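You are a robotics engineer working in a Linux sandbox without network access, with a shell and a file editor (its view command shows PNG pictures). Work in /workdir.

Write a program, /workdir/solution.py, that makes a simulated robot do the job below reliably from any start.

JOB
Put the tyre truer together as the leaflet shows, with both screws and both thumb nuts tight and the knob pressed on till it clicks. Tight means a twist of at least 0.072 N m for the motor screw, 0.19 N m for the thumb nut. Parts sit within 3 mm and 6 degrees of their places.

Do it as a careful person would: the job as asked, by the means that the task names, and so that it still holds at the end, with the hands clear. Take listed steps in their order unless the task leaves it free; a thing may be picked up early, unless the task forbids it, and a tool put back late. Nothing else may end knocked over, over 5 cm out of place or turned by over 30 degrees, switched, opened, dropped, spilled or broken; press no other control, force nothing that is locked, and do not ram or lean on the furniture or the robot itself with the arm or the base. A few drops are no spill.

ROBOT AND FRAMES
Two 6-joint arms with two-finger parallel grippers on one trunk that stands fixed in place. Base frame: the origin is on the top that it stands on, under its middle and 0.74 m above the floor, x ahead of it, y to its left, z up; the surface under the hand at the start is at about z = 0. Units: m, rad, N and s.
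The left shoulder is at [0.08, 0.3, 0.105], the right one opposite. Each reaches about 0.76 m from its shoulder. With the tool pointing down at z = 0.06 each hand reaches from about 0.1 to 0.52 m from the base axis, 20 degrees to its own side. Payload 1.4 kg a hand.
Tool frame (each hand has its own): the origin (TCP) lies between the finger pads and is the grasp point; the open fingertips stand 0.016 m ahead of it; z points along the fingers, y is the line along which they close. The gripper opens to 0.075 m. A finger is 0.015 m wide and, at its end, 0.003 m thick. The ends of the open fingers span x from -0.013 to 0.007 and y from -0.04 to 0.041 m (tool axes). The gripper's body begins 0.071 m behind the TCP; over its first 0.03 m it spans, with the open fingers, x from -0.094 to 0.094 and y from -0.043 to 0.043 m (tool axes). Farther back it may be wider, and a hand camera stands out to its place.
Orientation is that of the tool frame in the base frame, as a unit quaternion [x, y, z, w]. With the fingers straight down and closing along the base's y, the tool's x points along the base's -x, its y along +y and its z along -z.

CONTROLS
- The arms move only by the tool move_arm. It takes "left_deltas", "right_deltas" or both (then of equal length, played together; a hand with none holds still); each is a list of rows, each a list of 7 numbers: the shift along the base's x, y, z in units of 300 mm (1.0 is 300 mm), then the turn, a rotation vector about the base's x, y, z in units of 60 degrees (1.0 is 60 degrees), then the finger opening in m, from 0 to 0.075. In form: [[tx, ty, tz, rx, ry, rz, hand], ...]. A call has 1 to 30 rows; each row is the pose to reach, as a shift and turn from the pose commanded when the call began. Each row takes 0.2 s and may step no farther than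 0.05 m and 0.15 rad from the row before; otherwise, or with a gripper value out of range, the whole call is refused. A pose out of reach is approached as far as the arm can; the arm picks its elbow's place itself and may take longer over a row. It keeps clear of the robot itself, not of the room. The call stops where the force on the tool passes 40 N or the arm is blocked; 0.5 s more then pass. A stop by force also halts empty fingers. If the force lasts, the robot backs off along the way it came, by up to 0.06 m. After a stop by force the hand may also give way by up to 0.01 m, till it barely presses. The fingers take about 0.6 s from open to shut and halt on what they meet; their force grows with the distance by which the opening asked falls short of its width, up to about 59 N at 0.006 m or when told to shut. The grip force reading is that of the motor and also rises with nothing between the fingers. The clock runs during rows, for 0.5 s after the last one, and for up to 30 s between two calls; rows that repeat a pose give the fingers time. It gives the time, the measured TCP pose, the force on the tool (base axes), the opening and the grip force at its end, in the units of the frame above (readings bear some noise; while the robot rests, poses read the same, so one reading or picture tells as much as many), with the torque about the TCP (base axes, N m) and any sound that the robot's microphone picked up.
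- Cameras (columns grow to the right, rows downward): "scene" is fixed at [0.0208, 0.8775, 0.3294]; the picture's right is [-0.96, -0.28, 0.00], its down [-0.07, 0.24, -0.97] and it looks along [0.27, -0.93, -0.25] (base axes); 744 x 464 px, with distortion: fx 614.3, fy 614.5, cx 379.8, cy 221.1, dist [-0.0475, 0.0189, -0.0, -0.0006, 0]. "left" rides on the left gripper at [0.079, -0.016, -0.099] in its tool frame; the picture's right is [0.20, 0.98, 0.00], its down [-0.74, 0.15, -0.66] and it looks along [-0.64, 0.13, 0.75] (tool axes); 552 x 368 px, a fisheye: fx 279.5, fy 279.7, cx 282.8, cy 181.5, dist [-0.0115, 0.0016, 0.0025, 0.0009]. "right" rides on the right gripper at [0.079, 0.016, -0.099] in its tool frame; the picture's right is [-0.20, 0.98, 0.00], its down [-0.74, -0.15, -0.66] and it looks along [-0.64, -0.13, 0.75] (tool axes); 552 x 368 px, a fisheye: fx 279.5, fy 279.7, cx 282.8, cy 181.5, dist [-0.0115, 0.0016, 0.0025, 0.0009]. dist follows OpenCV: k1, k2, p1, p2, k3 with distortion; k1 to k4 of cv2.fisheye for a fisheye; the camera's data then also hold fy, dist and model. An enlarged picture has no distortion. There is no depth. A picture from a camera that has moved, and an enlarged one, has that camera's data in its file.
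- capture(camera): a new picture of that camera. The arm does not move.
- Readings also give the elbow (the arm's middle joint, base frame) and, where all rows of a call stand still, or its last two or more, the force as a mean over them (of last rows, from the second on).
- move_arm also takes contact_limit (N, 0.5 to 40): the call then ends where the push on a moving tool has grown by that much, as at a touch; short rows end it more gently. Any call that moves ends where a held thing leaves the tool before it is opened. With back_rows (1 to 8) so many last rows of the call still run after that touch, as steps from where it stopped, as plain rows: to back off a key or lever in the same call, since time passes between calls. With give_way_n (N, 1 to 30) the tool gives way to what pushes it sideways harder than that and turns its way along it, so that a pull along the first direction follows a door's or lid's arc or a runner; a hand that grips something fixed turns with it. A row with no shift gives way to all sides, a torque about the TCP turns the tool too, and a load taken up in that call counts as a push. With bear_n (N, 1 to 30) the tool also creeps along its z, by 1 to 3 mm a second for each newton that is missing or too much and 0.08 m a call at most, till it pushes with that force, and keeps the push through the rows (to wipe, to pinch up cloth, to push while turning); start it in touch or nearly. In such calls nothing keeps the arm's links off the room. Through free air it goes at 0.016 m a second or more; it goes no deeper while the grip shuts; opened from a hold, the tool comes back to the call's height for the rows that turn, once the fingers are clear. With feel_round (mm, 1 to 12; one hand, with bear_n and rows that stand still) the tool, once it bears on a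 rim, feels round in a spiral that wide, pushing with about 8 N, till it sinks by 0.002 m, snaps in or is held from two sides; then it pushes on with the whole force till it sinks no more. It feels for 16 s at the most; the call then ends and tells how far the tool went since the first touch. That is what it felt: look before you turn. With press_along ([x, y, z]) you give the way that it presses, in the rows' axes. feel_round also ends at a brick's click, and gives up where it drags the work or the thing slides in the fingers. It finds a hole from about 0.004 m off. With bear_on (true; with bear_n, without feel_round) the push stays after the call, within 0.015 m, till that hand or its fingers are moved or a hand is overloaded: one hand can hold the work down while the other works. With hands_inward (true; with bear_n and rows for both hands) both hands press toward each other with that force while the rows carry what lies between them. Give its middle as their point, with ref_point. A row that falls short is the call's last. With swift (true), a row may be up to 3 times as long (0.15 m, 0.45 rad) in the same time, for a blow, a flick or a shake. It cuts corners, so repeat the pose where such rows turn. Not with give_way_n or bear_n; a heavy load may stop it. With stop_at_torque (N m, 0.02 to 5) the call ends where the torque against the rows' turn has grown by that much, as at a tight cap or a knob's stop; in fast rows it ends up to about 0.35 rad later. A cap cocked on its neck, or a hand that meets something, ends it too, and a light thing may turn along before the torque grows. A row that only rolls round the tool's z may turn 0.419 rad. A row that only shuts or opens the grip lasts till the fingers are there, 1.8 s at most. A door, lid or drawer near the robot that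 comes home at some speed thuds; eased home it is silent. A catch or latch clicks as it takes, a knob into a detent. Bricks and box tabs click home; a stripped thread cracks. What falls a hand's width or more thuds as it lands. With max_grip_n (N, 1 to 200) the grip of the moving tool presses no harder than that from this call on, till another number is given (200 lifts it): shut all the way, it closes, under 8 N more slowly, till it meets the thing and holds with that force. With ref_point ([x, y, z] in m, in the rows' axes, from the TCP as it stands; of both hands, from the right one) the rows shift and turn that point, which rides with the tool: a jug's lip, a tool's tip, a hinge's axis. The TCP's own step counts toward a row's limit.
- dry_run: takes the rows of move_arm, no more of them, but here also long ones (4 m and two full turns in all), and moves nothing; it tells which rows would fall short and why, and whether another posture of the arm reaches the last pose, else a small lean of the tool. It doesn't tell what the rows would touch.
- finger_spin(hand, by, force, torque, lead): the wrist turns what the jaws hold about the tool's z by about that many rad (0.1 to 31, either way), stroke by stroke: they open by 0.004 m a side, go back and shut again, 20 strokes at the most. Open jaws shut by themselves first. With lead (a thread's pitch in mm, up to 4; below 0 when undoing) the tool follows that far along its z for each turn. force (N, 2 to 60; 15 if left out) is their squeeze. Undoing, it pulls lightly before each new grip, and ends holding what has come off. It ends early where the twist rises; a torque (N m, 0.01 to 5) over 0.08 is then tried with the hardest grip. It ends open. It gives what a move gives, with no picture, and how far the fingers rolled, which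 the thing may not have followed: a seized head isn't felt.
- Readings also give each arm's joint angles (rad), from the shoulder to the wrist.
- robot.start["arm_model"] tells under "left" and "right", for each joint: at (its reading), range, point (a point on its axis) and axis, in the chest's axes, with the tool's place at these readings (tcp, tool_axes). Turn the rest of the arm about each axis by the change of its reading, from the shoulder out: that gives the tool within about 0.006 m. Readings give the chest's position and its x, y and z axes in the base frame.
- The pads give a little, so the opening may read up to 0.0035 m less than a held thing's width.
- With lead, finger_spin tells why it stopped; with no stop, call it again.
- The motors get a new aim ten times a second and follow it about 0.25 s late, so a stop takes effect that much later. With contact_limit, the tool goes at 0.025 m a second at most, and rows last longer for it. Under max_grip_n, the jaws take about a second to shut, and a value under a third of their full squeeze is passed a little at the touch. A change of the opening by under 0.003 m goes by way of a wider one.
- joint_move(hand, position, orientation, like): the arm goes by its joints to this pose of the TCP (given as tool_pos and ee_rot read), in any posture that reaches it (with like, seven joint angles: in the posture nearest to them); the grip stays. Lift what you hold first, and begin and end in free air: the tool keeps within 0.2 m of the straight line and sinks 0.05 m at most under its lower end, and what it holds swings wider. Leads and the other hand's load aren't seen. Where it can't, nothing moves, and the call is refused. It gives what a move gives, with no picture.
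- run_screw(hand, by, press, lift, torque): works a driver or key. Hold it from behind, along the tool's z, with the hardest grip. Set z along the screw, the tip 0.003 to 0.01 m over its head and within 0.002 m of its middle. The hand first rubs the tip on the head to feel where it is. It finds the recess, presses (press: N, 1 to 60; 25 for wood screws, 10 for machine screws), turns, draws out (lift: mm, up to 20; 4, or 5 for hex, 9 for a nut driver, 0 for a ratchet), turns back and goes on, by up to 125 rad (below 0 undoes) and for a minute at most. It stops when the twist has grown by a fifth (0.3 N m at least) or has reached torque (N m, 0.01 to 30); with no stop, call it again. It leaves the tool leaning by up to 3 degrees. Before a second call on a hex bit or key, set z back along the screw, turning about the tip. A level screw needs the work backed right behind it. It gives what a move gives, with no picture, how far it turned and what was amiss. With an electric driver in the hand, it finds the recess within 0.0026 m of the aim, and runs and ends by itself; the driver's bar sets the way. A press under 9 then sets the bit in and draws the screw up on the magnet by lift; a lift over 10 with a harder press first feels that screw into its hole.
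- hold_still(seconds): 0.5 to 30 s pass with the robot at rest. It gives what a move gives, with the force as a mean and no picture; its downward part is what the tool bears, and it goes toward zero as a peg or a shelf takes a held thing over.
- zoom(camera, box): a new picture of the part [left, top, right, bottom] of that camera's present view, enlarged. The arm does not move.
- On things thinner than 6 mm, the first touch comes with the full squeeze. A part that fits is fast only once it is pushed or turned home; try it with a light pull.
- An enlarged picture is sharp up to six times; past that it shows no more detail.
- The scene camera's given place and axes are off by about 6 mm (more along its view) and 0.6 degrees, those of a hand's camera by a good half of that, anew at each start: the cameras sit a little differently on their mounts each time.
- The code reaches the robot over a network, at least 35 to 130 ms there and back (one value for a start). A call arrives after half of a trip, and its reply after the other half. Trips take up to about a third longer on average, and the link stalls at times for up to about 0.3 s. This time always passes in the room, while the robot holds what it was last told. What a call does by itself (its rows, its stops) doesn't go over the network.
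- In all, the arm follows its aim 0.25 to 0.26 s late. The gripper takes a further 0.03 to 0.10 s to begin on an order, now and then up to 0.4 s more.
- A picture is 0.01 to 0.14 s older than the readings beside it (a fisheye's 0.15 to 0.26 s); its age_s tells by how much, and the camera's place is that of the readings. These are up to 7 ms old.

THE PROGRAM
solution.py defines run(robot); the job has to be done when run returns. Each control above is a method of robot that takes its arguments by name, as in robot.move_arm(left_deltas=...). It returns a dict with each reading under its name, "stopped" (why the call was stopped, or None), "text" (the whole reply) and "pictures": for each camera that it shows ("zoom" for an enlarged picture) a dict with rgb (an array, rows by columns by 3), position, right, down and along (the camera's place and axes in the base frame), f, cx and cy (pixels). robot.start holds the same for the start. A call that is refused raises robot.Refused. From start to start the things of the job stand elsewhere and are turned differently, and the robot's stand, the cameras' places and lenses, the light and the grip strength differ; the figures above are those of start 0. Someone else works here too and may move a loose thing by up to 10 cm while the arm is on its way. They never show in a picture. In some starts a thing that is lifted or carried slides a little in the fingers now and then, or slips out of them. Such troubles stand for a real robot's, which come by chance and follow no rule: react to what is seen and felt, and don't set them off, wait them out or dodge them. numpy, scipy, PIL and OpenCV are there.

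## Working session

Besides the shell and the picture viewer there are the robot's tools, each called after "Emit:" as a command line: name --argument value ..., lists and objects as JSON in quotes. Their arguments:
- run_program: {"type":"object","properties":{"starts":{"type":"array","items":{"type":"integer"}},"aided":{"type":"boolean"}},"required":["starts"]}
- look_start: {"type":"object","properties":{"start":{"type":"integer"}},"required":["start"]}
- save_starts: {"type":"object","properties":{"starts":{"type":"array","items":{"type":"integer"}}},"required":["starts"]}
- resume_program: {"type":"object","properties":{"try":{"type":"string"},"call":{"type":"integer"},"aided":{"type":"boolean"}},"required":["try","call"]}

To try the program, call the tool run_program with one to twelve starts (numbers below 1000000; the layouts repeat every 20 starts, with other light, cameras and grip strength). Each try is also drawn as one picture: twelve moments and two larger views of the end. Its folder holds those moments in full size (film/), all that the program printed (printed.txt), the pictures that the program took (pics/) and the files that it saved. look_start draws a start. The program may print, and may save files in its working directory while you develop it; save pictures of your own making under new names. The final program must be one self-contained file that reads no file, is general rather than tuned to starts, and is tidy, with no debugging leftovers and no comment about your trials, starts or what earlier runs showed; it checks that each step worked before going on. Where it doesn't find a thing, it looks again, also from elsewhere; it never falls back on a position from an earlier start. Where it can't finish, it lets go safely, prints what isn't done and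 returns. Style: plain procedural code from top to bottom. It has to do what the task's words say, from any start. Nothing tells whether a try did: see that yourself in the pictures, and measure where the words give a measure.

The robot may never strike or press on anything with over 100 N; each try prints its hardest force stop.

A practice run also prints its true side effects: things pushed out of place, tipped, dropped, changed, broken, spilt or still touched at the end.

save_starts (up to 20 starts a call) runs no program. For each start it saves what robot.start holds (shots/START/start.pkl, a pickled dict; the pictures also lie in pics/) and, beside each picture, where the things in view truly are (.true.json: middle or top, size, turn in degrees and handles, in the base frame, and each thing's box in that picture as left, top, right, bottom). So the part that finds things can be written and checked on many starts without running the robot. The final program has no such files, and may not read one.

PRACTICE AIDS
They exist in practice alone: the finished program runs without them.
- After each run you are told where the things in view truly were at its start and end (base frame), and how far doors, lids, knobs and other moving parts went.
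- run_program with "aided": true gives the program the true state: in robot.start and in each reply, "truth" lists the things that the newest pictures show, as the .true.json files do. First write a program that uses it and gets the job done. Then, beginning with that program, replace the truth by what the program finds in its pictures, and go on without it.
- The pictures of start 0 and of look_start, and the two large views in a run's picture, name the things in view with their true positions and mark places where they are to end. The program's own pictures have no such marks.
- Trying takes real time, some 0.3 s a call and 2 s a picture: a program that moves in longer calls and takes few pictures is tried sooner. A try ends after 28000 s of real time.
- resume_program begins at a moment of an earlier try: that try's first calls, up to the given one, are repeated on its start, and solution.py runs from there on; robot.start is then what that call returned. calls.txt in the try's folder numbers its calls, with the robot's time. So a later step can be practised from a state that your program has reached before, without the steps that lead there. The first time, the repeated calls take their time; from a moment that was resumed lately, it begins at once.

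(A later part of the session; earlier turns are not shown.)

```bash
cd /workdir; cat mod/a_geom.py mod/b_see.py
```

```text
import cv2
import numpy as np
from scipy.spatial import ConvexHull
from scipy.spatial.transform import Rotation

# ---------------------------------------------------------------- poses and arm kinematics

SIDE = {'left': 1.0, 'right': -1.0}
JOINT_LOW = np.array([-2.5, -1.53, -1.15, -3.107, -1.53, -2.059])
JOINT_HIGH = np.array([2.5, 2.05, 1.479, -0.035, 1.53, 2.059])
FLIP = np.diag([-1.0, 1.0, -1.0])
UP = np.array([0.0, 0.0, 1.0])
MM = 0.001
MAT_Z = 0.006


def rx(a):
    c, s = np.cos(a), np.sin(a)
    return np.array([[1, 0, 0], [0, c, -s], [0, s, c]])


def ry(a):
    c, s = np.cos(a), np.sin(a)
    return np.array([[c, 0, s], [0, 1, 0], [-s, 0, c]])


def rz(a):
    c, s = np.cos(a), np.sin(a)
    return np.array([[c, -s, 0], [s, c, 0], [0, 0, 1]])


def turn(v):
    return cv2.Rodrigues(np.array(v, float))[0]


def rotvec(R):
    return Rotation.from_matrix(R).as_rotvec()


def pose(R=np.eye(3), p=(0, 0, 0)):
    T = np.eye(4)
    T[:3, :3], T[:3, 3] = R, p
    return T


def inv(T):
    return pose(T[:3, :3].T, -T[:3, :3].T @ T[:3, 3])


def apply(T, P):
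    return np.asarray(P) @ T[:3, :3].T + T[:3, 3]


def shifted(T, v):
    return pose(T[:3, :3], T[:3, 3] + v)


def nudge(T, d):
    """T shifted by d[:3] and turned by d[3:] about its own origin, in the outer axes."""
    return pose(turn(d[3:]) @ T[:3, :3], T[:3, 3] + d[:3])


def offset(A, B):
    """The nudge that takes B to A."""
    return np.r_[A[:3, 3] - B[:3, 3], rotvec(A[:3, :3] @ B[:3, :3].T)]


def swung(T, centre, v):
    """T turned by the rotation vector v about a point."""
    R = turn(v)
    return pose(R, centre - R @ centre) @ T


def heading(T):
    return np.arctan2(T[1, 0], T[0, 0])


def tilt(T):
    return np.arccos(np.clip(T[2, 2], -1, 1))


def norm(v):
    return np.linalg.norm(v, axis=-1)


def shoulder(hand):
    return np.array([0.06, 0.3 * SIDE[hand], 0.105])


def chain(hand, a):
    """Tool pose, joint points and joint axes at the joint angles a."""
    R0, p0 = rz(a[0]), shoulder(hand)
    R1, p1 = R0 @ ry(a[1]), p0 + R0[:, 0] * 0.02
    R2, p2 = R1 @ ry(a[2]), p1 + R1[:, 2] * 0.264
    R3, p3 = R2 @ ry(a[3]), p2 + R2 @ [0.245, 0, 0.06]
    R5, p4 = R3 @ rx(a[4]) @ rz(a[5]), p3 - R3[:, 2] * 0.074
    T = pose(R5 @ FLIP, p4 + R5 @ [-0.044, 0, -0.1665])
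    return T, np.array([p0, p1, p2, p3, p4, p4]), np.array([R0[:, 2], R0[:, 1], R0[:, 1], R0[:, 1], R3[:, 0], R5[:, 2]])


def fk(hand, a):
    return chain(hand, a)[0]


def ik(hand, T):
    """Joint angles for a tool pose, or None beyond the arm's length."""
    R5 = T[:3, :3] @ FLIP
    w = T[:3, 3] - R5 @ [-0.044, 0, -0.1665] - shoulder(hand)
    a0 = np.arctan2(w[1], w[0])
    M = rz(-a0) @ R5
    pitch = np.arctan2(M[0, 2], M[2, 2])
    r, z = np.hypot(w[0], w[1]) - 0.02 + 0.074 * np.sin(pitch), w[2] + 0.074 * np.cos(pitch)
    upper, fore = 0.264, np.hypot(0.245, 0.06)
    c = (r * r + z * z - upper ** 2 - fore ** 2) / (2 * upper * fore)
    if abs(c) > 1:
        return None
    a1 = np.arctan2(r, z) - np.arctan2(fore * np.sqrt(1 - c * c), upper + fore * c)
    a2 = np.arccos(c) - np.arctan2(0.245, 0.06)
    return np.array([a0, a1, a2, pitch - a1 - a2, -np.arcsin(np.clip(M[1, 2], -1, 1)), np.arctan2(M[1, 0], M[1, 1])])


def hand_pose(p, yaw=0.0, lean=0.0, toward=0.0):
    """Fingers down at p, then tipped by lean so that they point along the bearing toward."""
    return pose(rz(toward) @ ry(-lean) @ rz(yaw - toward) @ FLIP, p)


def outward(hand, T):
    """The level direction from the shoulder to a pose."""
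    d = (T[:3, 3] - shoulder(hand)) * [1, 1, 0]
    return d / norm(d)


def sideways(hand, T):
    x, y, _ = outward(hand, T)
    return np.array([-y, x, 0])


# ---------------------------------------------------------------- pictures and the mat's grid

GRID = 0.05

link, arms, mat, world = {}, {}, {}, {}


def project(pic, P):
    """Pixels of points given in the camera's axes."""
    return P[..., :2] / np.maximum(P[..., 2:], MM) * pic['f'] + [pic['cx'], pic['cy']]


def tool_of(pic):
    return pic['T'] @ inv(arms[pic['hand']]['mount'])


def sample(img, uv):
    m = uv.reshape(uv.shape[0], -1, 2).astype(np.float32)
    return cv2.remap(img, m[..., 0], m[..., 1], cv2.INTER_LINEAR).reshape(uv.shape[:-1] + img.shape[2:])


def inside(pic, uv, margin=3):
    return ((uv > margin) & (uv < np.array(pic['rgb'].shape[1::-1]) - 1 - margin)).all(-1)


def mat_mask(pic):
    f = cv2.GaussianBlur(pic['rgb'].astype(np.float32), (0, 0), 1.0) + 8
    green = np.minimum(np.log(f[..., 1] / f[..., 0]) - 0.12, np.log(f[..., 1] / f[..., 2]))
    return ((green > 0.03) & (f[..., 1] > 38)).astype(np.uint8)


def top_view(pic, img, T, corner, size, res, z=MAT_Z):
    """The picture as seen from above on the plane at z; rows run along x, columns along y."""
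    K = np.array([[pic['f'], 0, pic['cx']], [0, pic['f'], pic['cy']], [0, 0, 1]])
    H = K @ (inv(T) @ np.array([[0, res, corner[0]], [res, 0, corner[1]], [0, 0, z], [0, 0, 1]]))[:3]
    out = cv2.warpPerspective(img, H, (size[1], size[0]), flags=cv2.INTER_LINEAR | cv2.WARP_INVERSE_MAP)
    out[H[2, 0] * np.arange(size[1]) + H[2, 1] * np.arange(size[0])[:, None] + H[2, 2] < 0.01] = 0
    return out


def grid_points(pic, T):
    """Points on the mat's heavy lines: rays in camera axes, the axis across each line, strength."""
    n, corner = 520, T[:2, 3] - 0.26
    light = top_view(pic, np.log(pic['rgb'][..., :2].astype(np.float32).mean(2) + 10), T, corner, (n, n), MM)
    clear = cv2.erode(top_view(pic, mat_mask(pic), T, corner, (n, n), MM), np.ones((9, 9), np.uint8), borderValue=0) > 0
    rays, axes, power = [], [], []
    for axis, (img, ok) in enumerate([(light, clear), (light.T.copy(), clear.T)]):
        s = cv2.GaussianBlur(img, (9, 7), sigmaX=3, sigmaY=0.7)
        ridge = np.minimum(s - np.roll(s, 3, 0), s - np.roll(s, -3, 0))
        before, after = np.roll(s, 1, 0), np.roll(s, -1, 0)
        peak = ok & (s > before) & (s >= after) & (ridge > 0.012) & (np.arange(n) % 3 == 0)
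        i, j = np.nonzero(peak & (ridge >= cv2.dilate(ridge * ok, np.ones((27, 1), np.uint8))))
        fine = i + 0.5 * (before - after)[i, j] / (before + after - 2 * s)[i, j]
        xy = np.c_[fine, j] if axis == 0 else np.c_[j, fine]
        rays.append(apply(inv(T), np.c_[xy * MM + corner, np.full(len(i), MAT_Z)]))
        axes.append(np.full(len(i), axis))
        power.append(np.minimum(ridge[i, j], 0.08))
    return np.vstack(rays), np.concatenate(axes), np.concatenate(power)


def fit_grid(pic, T, origin):
    """Camera pose near T that puts the heavy lines on the grid through origin, and its information matrix."""
    prior, total = np.diag(np.repeat([0.012 ** -2, 0.06 ** -2], 3)), np.zeros(6)
    coarse = [(8, 0.12), (8, 0.14), (6, 0.17), (5, 0.2), (4, 0.3), (3, 0.3), (2, 0.3), (1, 0.3)]
    fine = [(2, 0.3), (1, 0.3), (0.7, 0.3), (0.5, 0.3), (0.5, 0.3)]
    for stages in (coarse, fine):
        rays, axis, power = grid_points(pic, T)
        if len(rays) < 60:
            return None
        k = np.arange(len(axis))
        for tolerance, radius in stages:
            v = rays @ T[:3, :3].T
            v *= ((MAT_Z - T[2, 3]) / v[:, 2])[:, None]
            flat = norm(v[:, :2])
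            w = power / 0.05 * np.exp(-(flat / max(radius, np.percentile(flat, 30))) ** 4)
            across = (v + T[:3, 3])[k, axis] - origin[axis]
            if not total.any():
                wave = w * np.exp(2j * np.pi * across / GRID)
                phase = np.array([np.angle(wave[axis == a].sum()) for a in (0, 1)]) / (2 * np.pi) * GRID
                T, across = shifted(T, np.r_[-phase, 0]), across - phase[axis]
            error = (across + GRID / 2) % GRID - GRID / 2
            n = np.eye(3)[axis]
            n[:, 2] = -v[k, axis] / v[:, 2]
            J = np.c_[n, np.cross(v, n)]
            sigma = 0.006 * norm(v) * norm(n) * (1 + tolerance / 2)
            w = w / (1 + (error / (tolerance * MM)) ** 2) ** 2 / sigma ** 2
            H = J.T @ (J * w[:, None])
            step = -np.linalg.solve(H + prior, J.T @ (w * error) + prior @ total)
            T, total = nudge(T, step), total + step
    good = np.abs(error) < MM
    if min((good & (axis == a)).sum() for a in (0, 1)) < 40 or power[good].sum() < 0.6 * power.sum():
        return None
    return T, H


# ---------------------------------------------------------------- solids and their outlines (sizes in mm)

def box(x0, x1, y0, y1, z0, z1, look=''):
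    return dict(kind='box', lo=np.array([x0, y0, z0]) * MM, hi=np.array([x1, y1, z1]) * MM, look=look)


def rod(axis, at, a0, a1, r0, r1=None, look=''):
    """A cylinder or cone along one of the axes."""
    return dict(kind='rod', axis=axis, c=np.insert(np.array(at, float), axis, 0) * MM, a=(a0 * MM, a1 * MM),
                r=(r0 * MM, (r0 if r1 is None else r1) * MM), look=look)


def hole(at, z, r):
    return dict(kind='hole', c=np.array([*at, z]) * MM, r=r * MM, look='')


def line(a, b):
    return dict(kind='line', a=np.array(a) * MM, b=np.array(b) * MM, look='')


def hull(points):
    """A convex solid whose outline is not used."""
    points = np.array(points) * MM
    return dict(kind='hull', points=points, planes=np.unique(ConvexHull(points).equations.round(6), axis=0), look='')


def moved(model, T):
    """Boxes, rods and holes at an upright pose that is turned by whole quarters."""
    out = []
    for solid in map(dict, model):
        if solid['kind'] == 'box':
            solid['lo'], solid['hi'] = np.sort(apply(T, [solid['lo'], solid['hi']]), 0)
        else:
            solid['c'] = apply(T, solid['c'])
        if solid['kind'] == 'rod':
            way = T[:3, solid['axis']]
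            k = solid['axis'] = int(np.abs(way).argmax())
            solid['a'], solid['r'] = zip(*sorted(zip(np.array(solid['a']) * way[k] + solid['c'][k], solid['r'])))
            solid['c'][k] = 0
        out.append(solid)
    return out


def corners(solid):
    """Points that span a solid."""
    if solid['kind'] == 'box':
        return np.where(np.indices((2, 2, 2)).reshape(3, -1).T, solid['hi'], solid['lo'])
    if solid['kind'] == 'rod':
        E, k, t = np.eye(3), solid['axis'], np.arange(16)[:, None] * np.pi / 8
        ring = np.cos(t) * E[(k + 1) % 3] + np.sin(t) * E[(k + 2) % 3]
        return np.vstack([solid['c'] + a * E[k] + r * ring for a, r in zip(solid['a'], solid['r'])])
    return solid.get('points', np.zeros((0, 3)))


def span(model):
    return np.vstack([corners(solid) for solid in model])


def distance(solid, P):
    """How far points lie outside a solid."""
    if solid['kind'] == 'box':
        d = np.maximum(solid['lo'] - P, P - solid['hi'])
    elif solid['kind'] == 'rod':
        k = solid['axis']
        d = np.c_[norm(np.delete(P - solid['c'], k, 1)) - max(solid['r']),
                  np.maximum(solid['a'][0] - P[:, k], P[:, k] - solid['a'][1])]
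    elif solid['kind'] == 'hull':
        return (P @ solid['planes'][:, :3].T + solid['planes'][:, 3]).max(1)
    else:
        return np.full(len(P), np.inf)
    return norm(np.maximum(d, 0)) + np.minimum(d.max(1), 0)


def paint(img, pic, model, O, value, grow=0.0):
    """Fill in where the picture shows a model."""
    for solid in model:
        P = apply(inv(pic['T']) @ O, corners(solid))
        P = P[P[:, 2] > 0.005]
        if len(P) > 2:
            rim = cv2.convexHull(np.clip(project(pic, P), -9999, 9999).round().astype(np.int32))
            cv2.fillConvexPoly(img, rim, value)
            cv2.polylines(img, [rim], True, value, int(np.clip(2 * grow * pic['f'] / P[:, 2].mean(), 1, 99)))


def spaced(length, gap, least=1):
    n = max(least, int(length / gap + 0.4137))
    return (np.arange(n)[:, None] + 0.5) / n


def outline(solid, eye, gap):
    """Points and tangents of those edges of a solid that face the eye."""
    E, points, tangents = np.eye(3), [np.zeros((0, 3))], [np.zeros((0, 3))]

    def segment(a, b):
        u = spaced(norm(b - a), gap)
        points.append(a + u * (b - a))
        tangents.append(np.tile((b - a) / norm(b - a), (len(u), 1)))

    def circle(centre, axis, r, facing):
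        t = 2 * np.pi * spaced(2 * np.pi * r, gap, 16)
        n = np.cos(t) * E[(axis + 1) % 3] + np.sin(t) * E[(axis + 2) % 3]
        n = n[facing(centre + r * n, n)]
        points.append(centre + r * n)
        tangents.append(np.cross(E[axis], n))

    if solid['kind'] == 'line':
        segment(solid['a'], solid['b'])
    elif solid['kind'] == 'hole' and eye[2] > solid['c'][2]:
        circle(solid['c'], 2, solid['r'], lambda p, n: np.ones(len(p), bool))
    elif solid['kind'] == 'box':
        ends, front = np.array([solid['lo'], solid['hi']]), np.array([eye < solid['lo'], eye > solid['hi']])
        for k in range(3):
            i, j = (k + 1) % 3, (k + 2) % 3
            for si, sj in ((0, 0), (0, 1), (1, 0), (1, 1)):
                if front[si, i] or front[sj, j]:
                    corner = ends[si, i] * E[i] + ends[sj, j] * E[j]
                    segment(corner + ends[0, k] * E[k], corner + ends[1, k] * E[k])
    elif solid['kind'] == 'rod':
        k, (a0, a1), (r0, r1) = solid['axis'], solid['a'], solid['r']
        slope, foot, head = (r0 - r1) / (a1 - a0), solid['c'] + a0 * E[k], solid['c'] + a1 * E[k]
        for centre, r, cap in ((foot, r0, eye[k] < a0), (head, r1, eye[k] > a1)):
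            circle(centre, k, r, lambda p, n: cap | (((eye - p) * (n + slope * E[k])).sum(1) > 0))
        v, i, j = eye - foot, (k + 1) % 3, (k + 2) % 3
        c = (r0 - slope * v[k]) / max(np.hypot(v[i], v[j]), 1e-6)
        for t in np.arctan2(v[j], v[i]) + np.arccos(c) * np.array([-1, 1]) if abs(c) < 0.95 else ():
            n = np.cos(t) * E[i] + np.sin(t) * E[j]
            segment(foot + r0 * n, head + r1 * n)
    return np.vstack(points), np.vstack(tangents)


def entry(solid, eye, D, grow=0.0):
    """Where the rays eye + t D first enter a solid; inf for those that miss it."""
    with np.errstate(divide='ignore', invalid='ignore'):
        if solid['kind'] == 'box':
            a, b = (solid['lo'] - grow - eye) / D, (solid['hi'] + grow - eye) / D
            t0, t1 = np.minimum(a, b).max(1), np.maximum(a, b).min(1)
        elif solid['kind'] == 'rod':
            k = solid['axis']
            o, d = np.delete(eye - solid['c'], k), np.delete(D, k, 1)
            A, B = (d * d).sum(1), d @ o
            root = np.sqrt(B * B - A * (o @ o - (min(solid['r']) + grow) ** 2))
            a, b = (solid['a'][0] - grow - eye[k]) / D[:, k], (solid['a'][1] + grow - eye[k]) / D[:, k]
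            t0, t1 = np.maximum((-B - root) / A, np.minimum(a, b)), np.minimum((-B + root) / A, np.maximum(a, b))
        elif solid['kind'] == 'hull':
            rate = D @ solid['planes'][:, :3].T
            t = (grow - solid['planes'] @ np.r_[eye, 1]) / rate
            t0, t1 = np.where(rate < 0, t, -np.inf).max(1), np.where(rate > 0, t, np.inf).min(1)
        else:
            return np.full(len(D), np.inf)
        return np.where((t0 < t1) & (t0 > 0), t0, np.inf)


def hidden(model, O, eye, P, grow):
    """Which of the points P the model at the pose O hides from the eye."""
    eye, P = apply(inv(O), eye), apply(inv(O), P)
    out = np.zeros(len(P), bool)
    for solid in model:
        out |= entry(solid, eye, P - eye, grow) < 1
    return out


def seen_edges(pic, model, O, others, gap):
    """Points and tangents, in the model's axes, of the edges that the picture shows."""
    eye = pic['T'][:3, 3]
    parts = [outline(s, apply(inv(O), eye), gap) for s in model if s['look'] != 'vague']
    P, tangent = np.vstack([q[0] for q in parts]), np.vstack([q[1] for q in parts])
    ok = inside(pic, project(pic, apply(inv(pic['T']) @ O, P)), 6)
    P, tangent = P[ok], tangent[ok]
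    ok = ~hidden(model, O, eye, apply(O, P), -0.2 * MM)
    for other, at in [*others, (pic['fingers'], tool_of(pic))]:
        ok &= ~hidden(other, at, eye, apply(O, P), 0.4 * MM)
    return P[ok], tangent[ok]


def image_normals(pic, P, tangent):
    uv = project(pic, P)
    t = project(pic, P + 1e-4 * tangent) - uv
    return uv, np.stack([-t[..., 1], t[..., 0]], -1) / (norm(t)[..., None] + 1e-12)


def tone(pic):
    if 'tone' not in pic:
        pic['tone'] = cv2.GaussianBlur(np.sqrt(pic['rgb'].astype(np.float32) / 255), (0, 0), 0.7)
    return pic['tone']


def find_edges(pic, uv, normal, reach):
    """Offset along its normal, in pixels, and strength of the likeliest edge near each point."""
    s = np.arange(-reach - 1.5, reach + 1.75, 0.5)
    along = np.c_[-normal[:, 1], normal[:, 0]]
    spots = (uv[:, None, None] + s[:, None, None] * normal[:, None, None]
             + np.array([-2.0, 0, 2.0])[:, None] * along[:, None, None])
    profile = sample(tone(pic), spots).mean(2)
    step, s = norm(profile[:, 4:] - profile[:, :-4]), s[2:-2]
    peak = np.zeros_like(step, bool)
    peak[:, 1:-1] = (step[:, 1:-1] > step[:, :-2]) & (step[:, 1:-1] >= step[:, 2:])
    score = np.where(peak, np.sqrt(step) * np.exp(-0.5 * (s / (0.7 * reach)) ** 2), 0)
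    j, k = np.clip(score.argmax(1), 1, len(s) - 2), np.arange(len(uv))
    a, b, c = step[k, j - 1], step[k, j], step[k, j + 1]
    return s[j] + 0.25 * np.clip((a - c) / np.minimum(a + c - 2 * b, -1e-6), -2, 2), np.where(score.max(1) > 0, b, 0)


def fit_edges(pics, model, O, spread, reaches=(2, 1.4, 1, 0.7, 0.5, 0.4), others=(), gap=MM, anchor=None):
    """Pose of a model near O from its edges, and the share of them that the pictures bear out.

    spread: how far (m, rad; outer axes) the pose may be from the anchor. reaches: search widths in mm.
    """
    anchor = O if anchor is None else anchor
    prior, share = np.diag(np.maximum(spread, 1e-7) ** -2.0), 0.0
    for stage, reach in enumerate(reaches):
        if stage % 3 == 0:
            edges = [seen_edges(pic, model, O, others, gap) for pic in pics]
        H, g, found = prior.copy(), -prior @ offset(O, anchor), []
        for pic, (P, tangent) in zip(pics, edges):
            if len(P) < 4:
                continue
            M = inv(pic['T']) @ O
            Q = apply(M, P)
            uv, normal = image_normals(pic, Q, tangent @ M[:3, :3].T)
            scale = pic['f'] / np.median(Q[:, 2])
            width = max(reach * MM * scale, 2.0)
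            error, strength = find_edges(pic, uv, normal, width)
            push = np.c_[normal, -(normal * Q[:, :2]).sum(1) / Q[:, 2]] * (pic['f'] / Q[:, 2:]) @ pic['T'][:3, :3].T
            J = np.c_[push, np.cross(P @ O[:3, :3].T, push)]
            w = np.clip((strength - 0.02) / 0.1, 0, 1) / (1 + (error / (0.35 * width)) ** 2) ** 2
            w /= 1 + (0.25 * MM * scale) ** 2
            H, g = H + J.T @ (J * w[:, None]), g + J.T @ (w * error)
            found.append((strength > 0.03) & (np.abs(error) < max(0.25 * MM * scale, 1.0)))
        if not found:
            return O, 0.0
        O, share = nudge(O, np.linalg.solve(H, g)), np.concatenate(found).sum() / max(sum(map(len, found)), 25)
    return O, share


def search_edges(pics, model, poses, others=(), gap=MM, blur=0.4):
    """Of many poses close together, the one whose outline lies best on the pictures' edges."""
    stack, score = np.array(poses), np.zeros(len(poses))
    middle = poses[np.argmin(norm(stack[:, :3, 3] - stack[:, :3, 3].mean(0)))]
    for pic in pics:
        P, tangent = seen_edges(pic, model, middle, others, gap)
        if len(P) < 4:
            continue
        M = inv(pic['T']) @ middle
        normal = image_normals(pic, apply(M, P), tangent @ M[:3, :3].T)[1]
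        width = max(blur * MM * pic['f'] / np.median(apply(M, P)[:, 2]), 1.0)
        img = cv2.GaussianBlur(tone(pic), (0, 0), 0.6 * width)
        M = inv(pic['T']) @ stack
        uv = project(pic, P @ M[:, :3, :3].transpose(0, 2, 1) + M[:, None, :3, 3])
        contrast = norm(sample(img, uv + width * normal) - sample(img, uv - width * normal))
        score += (np.sqrt(np.minimum(contrast, 0.3)) * inside(pic, uv, width + 1)).sum(1)
    return poses[int(score.argmax())]
```

```bash
cd /workdir; cat mod/c_arm.py mod/d_parts.py
```

```text
# ---------------------------------------------------------------- the arms and where they truly are

OPEN = 0.075
FISHEYE_SIZE = (552, 368)
# Errors of one arm: joint offsets, joint sag per N m, shift and turn of its foot, shift and turn of its tool.
ARM_SPREAD = np.r_[[0.03] * 6, 0.004, 0.008, 0.02, 0.02, [0.003] * 3, [0.004] * 3, [0.002] * 3, [0.008] * 3]
MAT_SPREAD = np.array([0.025, 0.025, 0.03])
FIX_NOISE = np.diag(np.repeat([0.6 * MM, 0.002], 3) ** 2)
TIP_LINES = [((5.25, -0.05, 15.5), (-5.67, -0.2, 14.85)), ((-5.67, -0.2, 14.85), (-27.1, 0.35, -9)),
             ((6, 2.92, 14), (6, 7.09, -9)), ((5.25, 1.35, 16.5), (5.25, 2.55, 16.4))]
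FINGER = [(16.5, -6, 5.5, 2.6), (-9, -27, 8, 7.1), (-50, -80, 9, 24)]


class Trouble(Exception):
    """A step that cannot be done as things stand."""


def connect(robot):
    link.update(robot=robot, reply=robot.start, heard='')
    world.update(board=None, bed=None, fitted=[], loose=[], placed=None, released=None, failed=[], choice=None)
    mat.update(origin=None, errors=np.zeros(2 * len(ARM_SPREAD) + 3), fixes=[],
               doubt=np.diag(np.r_[ARM_SPREAD, ARM_SPREAD, MAT_SPREAD] ** 2))
    for hand in SIDE:
        pic = robot.start['pictures'][hand]
        u, _, v = np.linalg.svd(np.array([pic['right'], pic['down'], pic['along']]).T)
        arms[hand] = dict(aim=read_pose(hand), jaws=OPEN, lens=(pic['f'], pic['cx'], pic['cy']), trim=np.zeros(6),
                          mount=inv(read_pose(hand)) @ pose(u @ v, pic['position']), fixed_at=np.zeros(6),
                          lead=np.zeros(6), side=1, load=None, parked=False)


def reading(hand, name):
    return np.array(link['reply'][hand + '_' + name])


def read_pose(hand):
    return pose(Rotation.from_quat(reading(hand, 'ee_rot')).as_matrix(), reading(hand, 'tool_pos'))


def gravity_load(hand, a):
    """Torques that the arm's weight puts on the four joints that sag."""
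    T, at, axis = chain(hand, a)
    masses = [(1.5, (at[1] + at[2]) / 2), (1.0, (at[2] + at[3]) / 2), (0.4, at[3]), (1.0, 0.6 * at[4] + 0.4 * T[:3, 3])]
    return np.array([sum(9.8 * m * (axis[j, 1] * (p - at[j])[0] - axis[j, 0] * (p - at[j])[1]) for m, p in masses[j - 1:])
                     for j in (1, 2, 3, 4)])


def arm_errors(hand):
    """One arm's share of the estimated errors: its joints', the pose of its foot and that of its tool."""
    e, m = mat['errors'][(hand == 'right') * len(ARM_SPREAD):], mat['errors'][-3:]
    foot = pose(rz(m[2]), [m[0], m[1], 0]) @ shifted(swung(np.eye(4), shoulder(hand), e[13:16]), e[10:13])
    return e[:6], e[6:10], foot, nudge(np.eye(4), e[16:22])


def true_pose(hand, a):
    """Where the tool is at the read angles a, and how that pose depends on the errors."""
    (bias, sag, foot, tool), load = arm_errors(hand), gravity_load(hand, a)
    T, at, axis = chain(hand, a + bias + np.r_[0, sag * load, 0])
    T, at, axis = foot @ T @ tool, apply(foot, at), axis @ foot[:3, :3].T
    joints = np.vstack([np.cross(axis, T[:3, 3] - at).T, axis.T])
    whole = np.eye(6)
    whole[:3, 3:] = np.cross(np.eye(3), T[:3, 3] - shoulder(hand)).T
    J, first = np.zeros((6, len(mat['errors']))), (hand == 'right') * len(ARM_SPREAD)
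    J[:, first:first + len(ARM_SPREAD)] = np.c_[joints, joints[:, 1:5] * load, whole, np.kron(np.eye(2), T[:3, :3])]
    J[:, -3:] = np.c_[np.eye(6)[:, :2], np.r_[np.cross(UP, T[:3, 3]), UP]]
    return T, J


def angles_for(hand, T):
    """Read joint angles at which the tool truly has the pose T, or None."""
    bias, sag, foot, tool = arm_errors(hand)
    a = ik(hand, inv(foot) @ T @ inv(tool))
    return None if a is None else a - bias - np.r_[0, sag * gravity_load(hand, a - bias), 0]


def spare(hand, T):
    """How far the joint nearest to its limit is from it at the pose T, as it reads and as it truly stands."""
    read = angles_for(hand, T)
    if read is None:
        return -1.0
    bent = fk(hand, read + arm_errors(hand)[0])
    true = ik(hand, shifted(bent, 0.7 * (fk(hand, read) - bent)[:3, 3]))
    return -1.0 if true is None else min(np.minimum(a - JOINT_LOW, JOINT_HIGH - a).min() for a in (read, true))


def read_angles(hand):
    a = ik(hand, read_pose(hand))
    if a is None:
        q, s = reading(hand, 'joint angles'), SIDE[hand]
        a = np.array([-s * q[0], q[1], q[3] - np.pi / 2, q[4] - np.pi / 2, s * (q[5] - np.pi / 2), s * q[6]])
    return a


def tool_pose(hand):
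    """Best estimate of the tool's true pose; near the last fix, that fix decides."""
    a, arm = read_angles(hand), arms[hand]
    near = np.exp(-(norm(a - arm['fixed_at']) / 0.4) ** 2)
    return nudge(true_pose(hand, a)[0], near * arm['trim'])


CELLS = [GRID * np.array([i, j, 0, 0, 0, 0]) for i in (0, -1, 1) for j in (0, -1, 1)]


def solve_errors():
    """Fit the arms' errors to all fixes."""
    A = np.diag(np.r_[ARM_SPREAD, ARM_SPREAD, MAT_SPREAD] ** -2)
    g = -A @ mat['errors']
    for taken in mat['fixes']:
        expected, J = true_pose(taken['hand'], taken['angles'])
        r = offset(taken['camera'] @ inv(arms[taken['hand']]['mount']), expected)
        A, g = A + J.T @ taken['weight'] @ J, g + r @ taken['weight'] @ J
    mat['doubt'] = np.linalg.inv(A)
    mat['errors'] = mat['errors'] + mat['doubt'] @ g


def learn(hand, T, H):
    """Take in a measured tool pose, whose place is known only to whole cells of the grid."""
    a, noise = read_angles(hand), np.linalg.inv(H) + FIX_NOISE
    expected, J = true_pose(hand, a)
    r = offset(T, expected) + np.array(CELLS)
    misfit = (r @ np.linalg.inv(J @ mat['doubt'] @ J.T + noise) * r).sum(1)
    if misfit.min() > 300:
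        return False
    T = nudge(T, CELLS[misfit.argmin()])
    if all(taken['hand'] != hand or norm(taken['angles'] - a) > 0.2 for taken in mat['fixes']):
        mat['fixes'].append(dict(hand=hand, angles=a, camera=T @ arms[hand]['mount'], weight=np.linalg.inv(noise)))
        solve_errors()
        solve_errors()
    residue = offset(T, true_pose(hand, a)[0])
    arms[hand].update(trim=np.linalg.solve(H + np.linalg.inv(4 * FIX_NOISE), H @ residue), fixed_at=a)
    return True


def finger_solids(gap):
    return [hull([(x, s * (y + gap / MM / 2), z) for z, x0, x1, thick in FINGER[i:i + 2] for x in (x0, x1) for y in (0, thick)])
            for s in (-1, 1) for i in (0, 1)]


def place_picture(pic, hand):
    mount = arms[hand]['mount']
    pic.update(hand=hand, T=tool_pose(hand) @ mount, fingers=finger_solids(max(reading(hand, 'finger_gap'), 0) + MM))
    return pic


def zoom(hand, centre, half):
    """An enlarged picture; centre and half width are slopes from the camera's axis."""
    f, cx, cy = arms[hand]['lens']
    rim = np.array(centre) + half * np.array([[-1, 0], [1, 0], [0, -1], [0, 1]])
    r = np.maximum(norm(rim), 1e-6)[:, None]
    px = rim / r * np.arctan(r) * f + [cx, cy]
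    size = FISHEYE_SIZE
    low, high = np.clip(px.min(0), 0, np.array(size) - 40), np.clip(px.max(0), 40, size)
    reply = link['robot'].zoom(camera=hand, box=[float(v) for v in (*low, *high)])
    return place_picture(dict(reply['pictures']['zoom']), hand)


def look_at(hand, p, radius):
    c = apply(inv(tool_pose(hand) @ arms[hand]['mount']), p)
    return zoom(hand, c[:2] / c[2], max(radius / c[2], 0.165))


def fix(hand):
    """A wide picture, with the camera's pose measured on the mat's grid where enough of that shows."""
    pic = zoom(hand, (0, -0.05), 0.8)
    found = fit_grid(pic, pic['T'], np.zeros(2) if mat['origin'] is None else mat['origin'])
    pic['fixed'] = False
    if found:
        T, H = found
        if mat['origin'] is None:
            mat['origin'] = pic['T'][:2, 3] - T[:2, 3]
            T = shifted(T, np.r_[mat['origin'], 0])
        tool, lever = T @ inv(arms[hand]['mount']), np.eye(6)
        lever[:3, 3:] = np.cross(np.eye(3), T[:3, 3] - tool[:3, 3]).T
        pic['fixed'] = learn(hand, tool, lever.T @ H @ lever + np.eye(6))
    return place_picture(pic, hand)


def fingertip_offset(hand):
    """How far the open fingertips are, in the hand's own picture, from where its mount puts them."""
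    mount = arms[hand]['mount']
    tip = apply(inv(mount), [0, 0, 0.008])
    pic = dict(zoom(hand, tip[:2] / tip[2], 0.42), T=mount, fingers=[])
    model = [line(*[(x, s * (y + OPEN / MM / 2), z) for x, y, z in ends]) for s in (-1, 1) for ends in TIP_LINES]
    steps = np.arange(-10.5, 10.6, 0.75) * MM
    tries = [pose(p=mount[:3, :3] @ [x, y, z]) for x in steps for y in steps for z in steps[::2]]
    O = search_edges([pic], model, tries)
    O, share = fit_edges([pic], model, O, [0.005] * 3 + [0] * 3, (0.8, 0.6, 0.4, 0.3), gap=0.5 * MM)
    return O[:3, 3], share


def play(hand, aims, jaws=None, **options):
    """Run through commanded poses, one a row; False if that was cut short."""
    arm = arms[hand]
    arm.update(jaws=arm['jaws'] if jaws is None else float(np.clip(jaws, 0, OPEN)), parked=False)
    for first in range(0, len(aims), 30):
        part = aims[first:first + 30]
        rows = [[*map(float, offset(T, arm['aim']) / np.repeat([0.3, np.pi / 3], 3)), arm['jaws']] for T in part]
        reply = link['robot'].move_arm(**{hand + '_deltas': rows}, **options)
        link.update(reply=reply, heard=link['heard'] + str(reply.get('heard') or ''))
        arm['aim'] = part[-1]
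        if reply.get('heard'): say('HEARD', reply['heard'])  # dev
        if reply['stopped'] or any('out of reach' in key for key in reply):
            say('CUT', reply['stopped'], {k: v for k, v in reply.items() if 'reach' in k}, 'aim', ik(hand, part[-1]), 'read', read_angles(hand))  # dev
            arm['aim'] = read_pose(hand)
            return False
    return True


def between(A, B, step=0.045, angle=0.14):
    """Poses after A, up to B, along a straight line."""
    d = offset(B, A)
    n = int(max(norm(d[:3]) / step, norm(d[3:]) / angle)) + 1
    return [nudge(A, d * i / n) for i in range(1, n + 1)]


def within_reach(hand, T):
    """A commanded pose, tipped outward if the wrist or the elbow could not take it as it is."""
    for lean in np.arange(0, 0.3, 0.01):
        tipped = swung(T, T[:3, 3], -lean * sideways(hand, T))
        a = ik(hand, tipped)
        if a is not None and a[2] > JOINT_LOW[2] - 0.05 and a[3] < JOINT_HIGH[3]:
            return tipped
    return T


def glide(hand, stops, jaws=None, step=0.045, **options):
    """Run in straight lines through commanded poses."""
    stops = [arms[hand]['aim'], *[within_reach(hand, T) for T in stops]]
    return play(hand, [T for A, B in zip(stops, stops[1:]) for T in between(A, B, step)], jaws, **options)


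def command(hand, T):
    """The command that stands for a true pose, with the lead that the arm has been found to need here."""
    a = angles_for(hand, T)
    if a is None:
        raise Trouble('a pose is out of reach')
    return nudge(fk(hand, a), arms[hand]['lead'])


def set_jaws(hand, jaws, rows=3, **options):
    play(hand, [arms[hand]['aim']] * rows, jaws, **options)


# ---------------------------------------------------------------- the kit (mm; each part stands on z = 0)

def mirrored(make):
    return [solid for s in (-1, 1) for solid in make(s)]


def dowel(at):
    return [rod(2, at, 16, 25, 2.5, look='metal'), rod(2, at, 25, 27, 2.5, 1.3, 'metal')]


def post(s):
    y = sorted((21 * s, 31 * s))
    return [box(-18.8, 6, *y, 16, 39.7, 'red'), box(-18.8, -13.3, *y, 39.7, 46, 'red'), box(-8.5, 6, *y, 39.7, 46, 'red'),
            rod(2, (-1, 26 * s), 46, 73.2, 2.5, look='metal'), rod(2, (-1, 26 * s), 73.2, 74, 2.5, 2.15, 'metal')]


def wheel(s):
    return [rod(0, (0, 15.8), *sorted((31.5 * s, 36 * s)), 4.3, look='metal'),
            rod(0, (0, 15.8), *sorted((36 * s, 47 * s)), 11.3, look='dark')]


MODEL = {
    'bed': [box(-66, 66, -82, 82, 0, 16, 'metal'), box(20, 59, 36, 78, 16, 35.5, 'dark'),
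            rod(2, (39, 57), 35.5, 44, 3, look='metal'), rod(2, (39, 57), 44, 46, 3, 1.8, 'metal'),
            hole((52, -18), 16, 2.3), hole((52, -58), 16, 2.3), *mirrored(post),
            *dowel((20, -62)), *dowel((52, -38)), *dowel((-36, 38)), *dowel((-36, -38))],
    'knob': [rod(2, (0, 0), 0, 16, 11, look='metal')],
    'motor': [box(-32, 32, -41.3, 8, 0, 4.5, 'red'), *[hole(at, 4.5, 2.7) for at in ((-20, 0), (0, 0), (20, 0), (24, -32))],
              box(-28, 6, -37.5, -20.5, 4.5, 17.6, 'red'), rod(0, (-29, 26), -41.3, -34.8, 17.6, look='metal'),
              rod(0, (-29, 26), -30, -22, 14.1, look='metal'), rod(0, (-29, 26), -22, -2, 14.2, look='yellow'),
              rod(0, (-29, 26), -2, 6, 14.1, look='metal'), rod(0, (-29, 26), 6, 12, 13.4, look='dark')],
    'screw': [rod(2, (0, 0), 0, 1, 1.5, 2.5, 'vague'), rod(2, (0, 0), 1, 10.8, 2.55, look='metal'),
              rod(2, (0, 0), 10.8, 13.8, 4.5, look='metal'), rod(2, (0, 0), 13.8, 15, 4.5, 3.63, 'metal'), hole((0, 0), 15, 2.88)],
    'spindle': [rod(0, (0, 15.8), -3.2, 3.2, 15.8, look='metal'), rod(0, (0, 15.8), -31.5, 31.5, 2, look='metal'),
                *mirrored(wheel)],
    'clamp': [box(-35, 35, -12.5, 12.5, 12.1, 18.7, 'red'), box(-32, -20, -12, 12, 0, 12.1, 'red'),
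              box(20, 32, -12, 12, 0, 12.1, 'red'), hole((-26, 5.5), 18.7, 2.8), hole((26, 5.5), 18.7, 2.8)],
    'nut': [rod(2, (0, 0), 0, 4, 6, look='vague'), rod(2, (0, 0), 4, 14.2, 12.3, look='brass'), hole((0, 0), 14.2, 2.5)],
    'block': [box(-54, 54, -9.4, 9.4, 0, 37.5, 'dark'), box(-54, -30, -0.4, 13.7, 12, 38.3, 'orange'),
              box(30, 54, -0.4, 13.7, 12, 38.3, 'orange')],
}
# A point on the axis of each round part, and that axis.
ROUND = {'knob': ((0, 0, 0), UP), 'screw': ((0, 0, 0), UP), 'nut': ((0, 0, 0), UP), 'spindle': ((0, 0, 15.8 * MM), (1, 0, 0))}
# How a part lies when it has fallen over.
FALLEN = {'screw': ry(1.37), 'nut': ry(0.56)}
BOARD = np.array([0.165, 0.43])
# On and round the board: the screwdriver in its stand, three holders, the leaflet and the walls.
FIXTURES = [box(-2.5, 42.5, 267.5, 312.5, 0, 33), rod(2, (19, 294), 33, 97, 20), box(-82, -58, 121, 189, 0, 5),
            box(67, 83, -221, -213, 0, 24), box(67, 83, -177, -169, 0, 24),
            hull([(x, y, z) for y in (-250, 250) for x, z in ((170, -6), (363, 260), (400, -6))]),
            box(-400, 500, -700, -590, -6, 900), box(370, 500, -700, 700, -6, 900)]
# The robot's own feet and mast, in the base frame.
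FEET = [rod(2, (30, 0), 0, 70, 52), rod(2, (30, 0), 70, 500, 25), *mirrored(lambda s: [
    box(20, 100, 300 * s - 102, 300 * s + 102, 0, 8), rod(2, (60, 300 * s), 0, 150, 45)])]


def rests(kind):
    return [np.eye(3), FALLEN[kind]] if kind in FALLEN else [np.eye(3)]


def on_bed(x, y, z, degrees=-90):
    return pose(rz(np.radians(degrees)), np.array([x, y, z]) * MM)


# The leaflet's steps: each part with its seat on the bed.
STEPS = [('knob', on_bed(39, 57, 36.2)), ('motor', on_bed(52, -38, 16)), ('screw', on_bed(52, -18, 10)),
         ('screw', on_bed(52, -58, 10)), ('spindle', on_bed(-10.9, 0, 25.9)), ('clamp', on_bed(-6.5, 0, 47.8)),
         ('nut', on_bed(-1, 26, 67)), ('nut', on_bed(-1, -26, 67)), ('block', on_bed(-37.7, 0, 16))]
```

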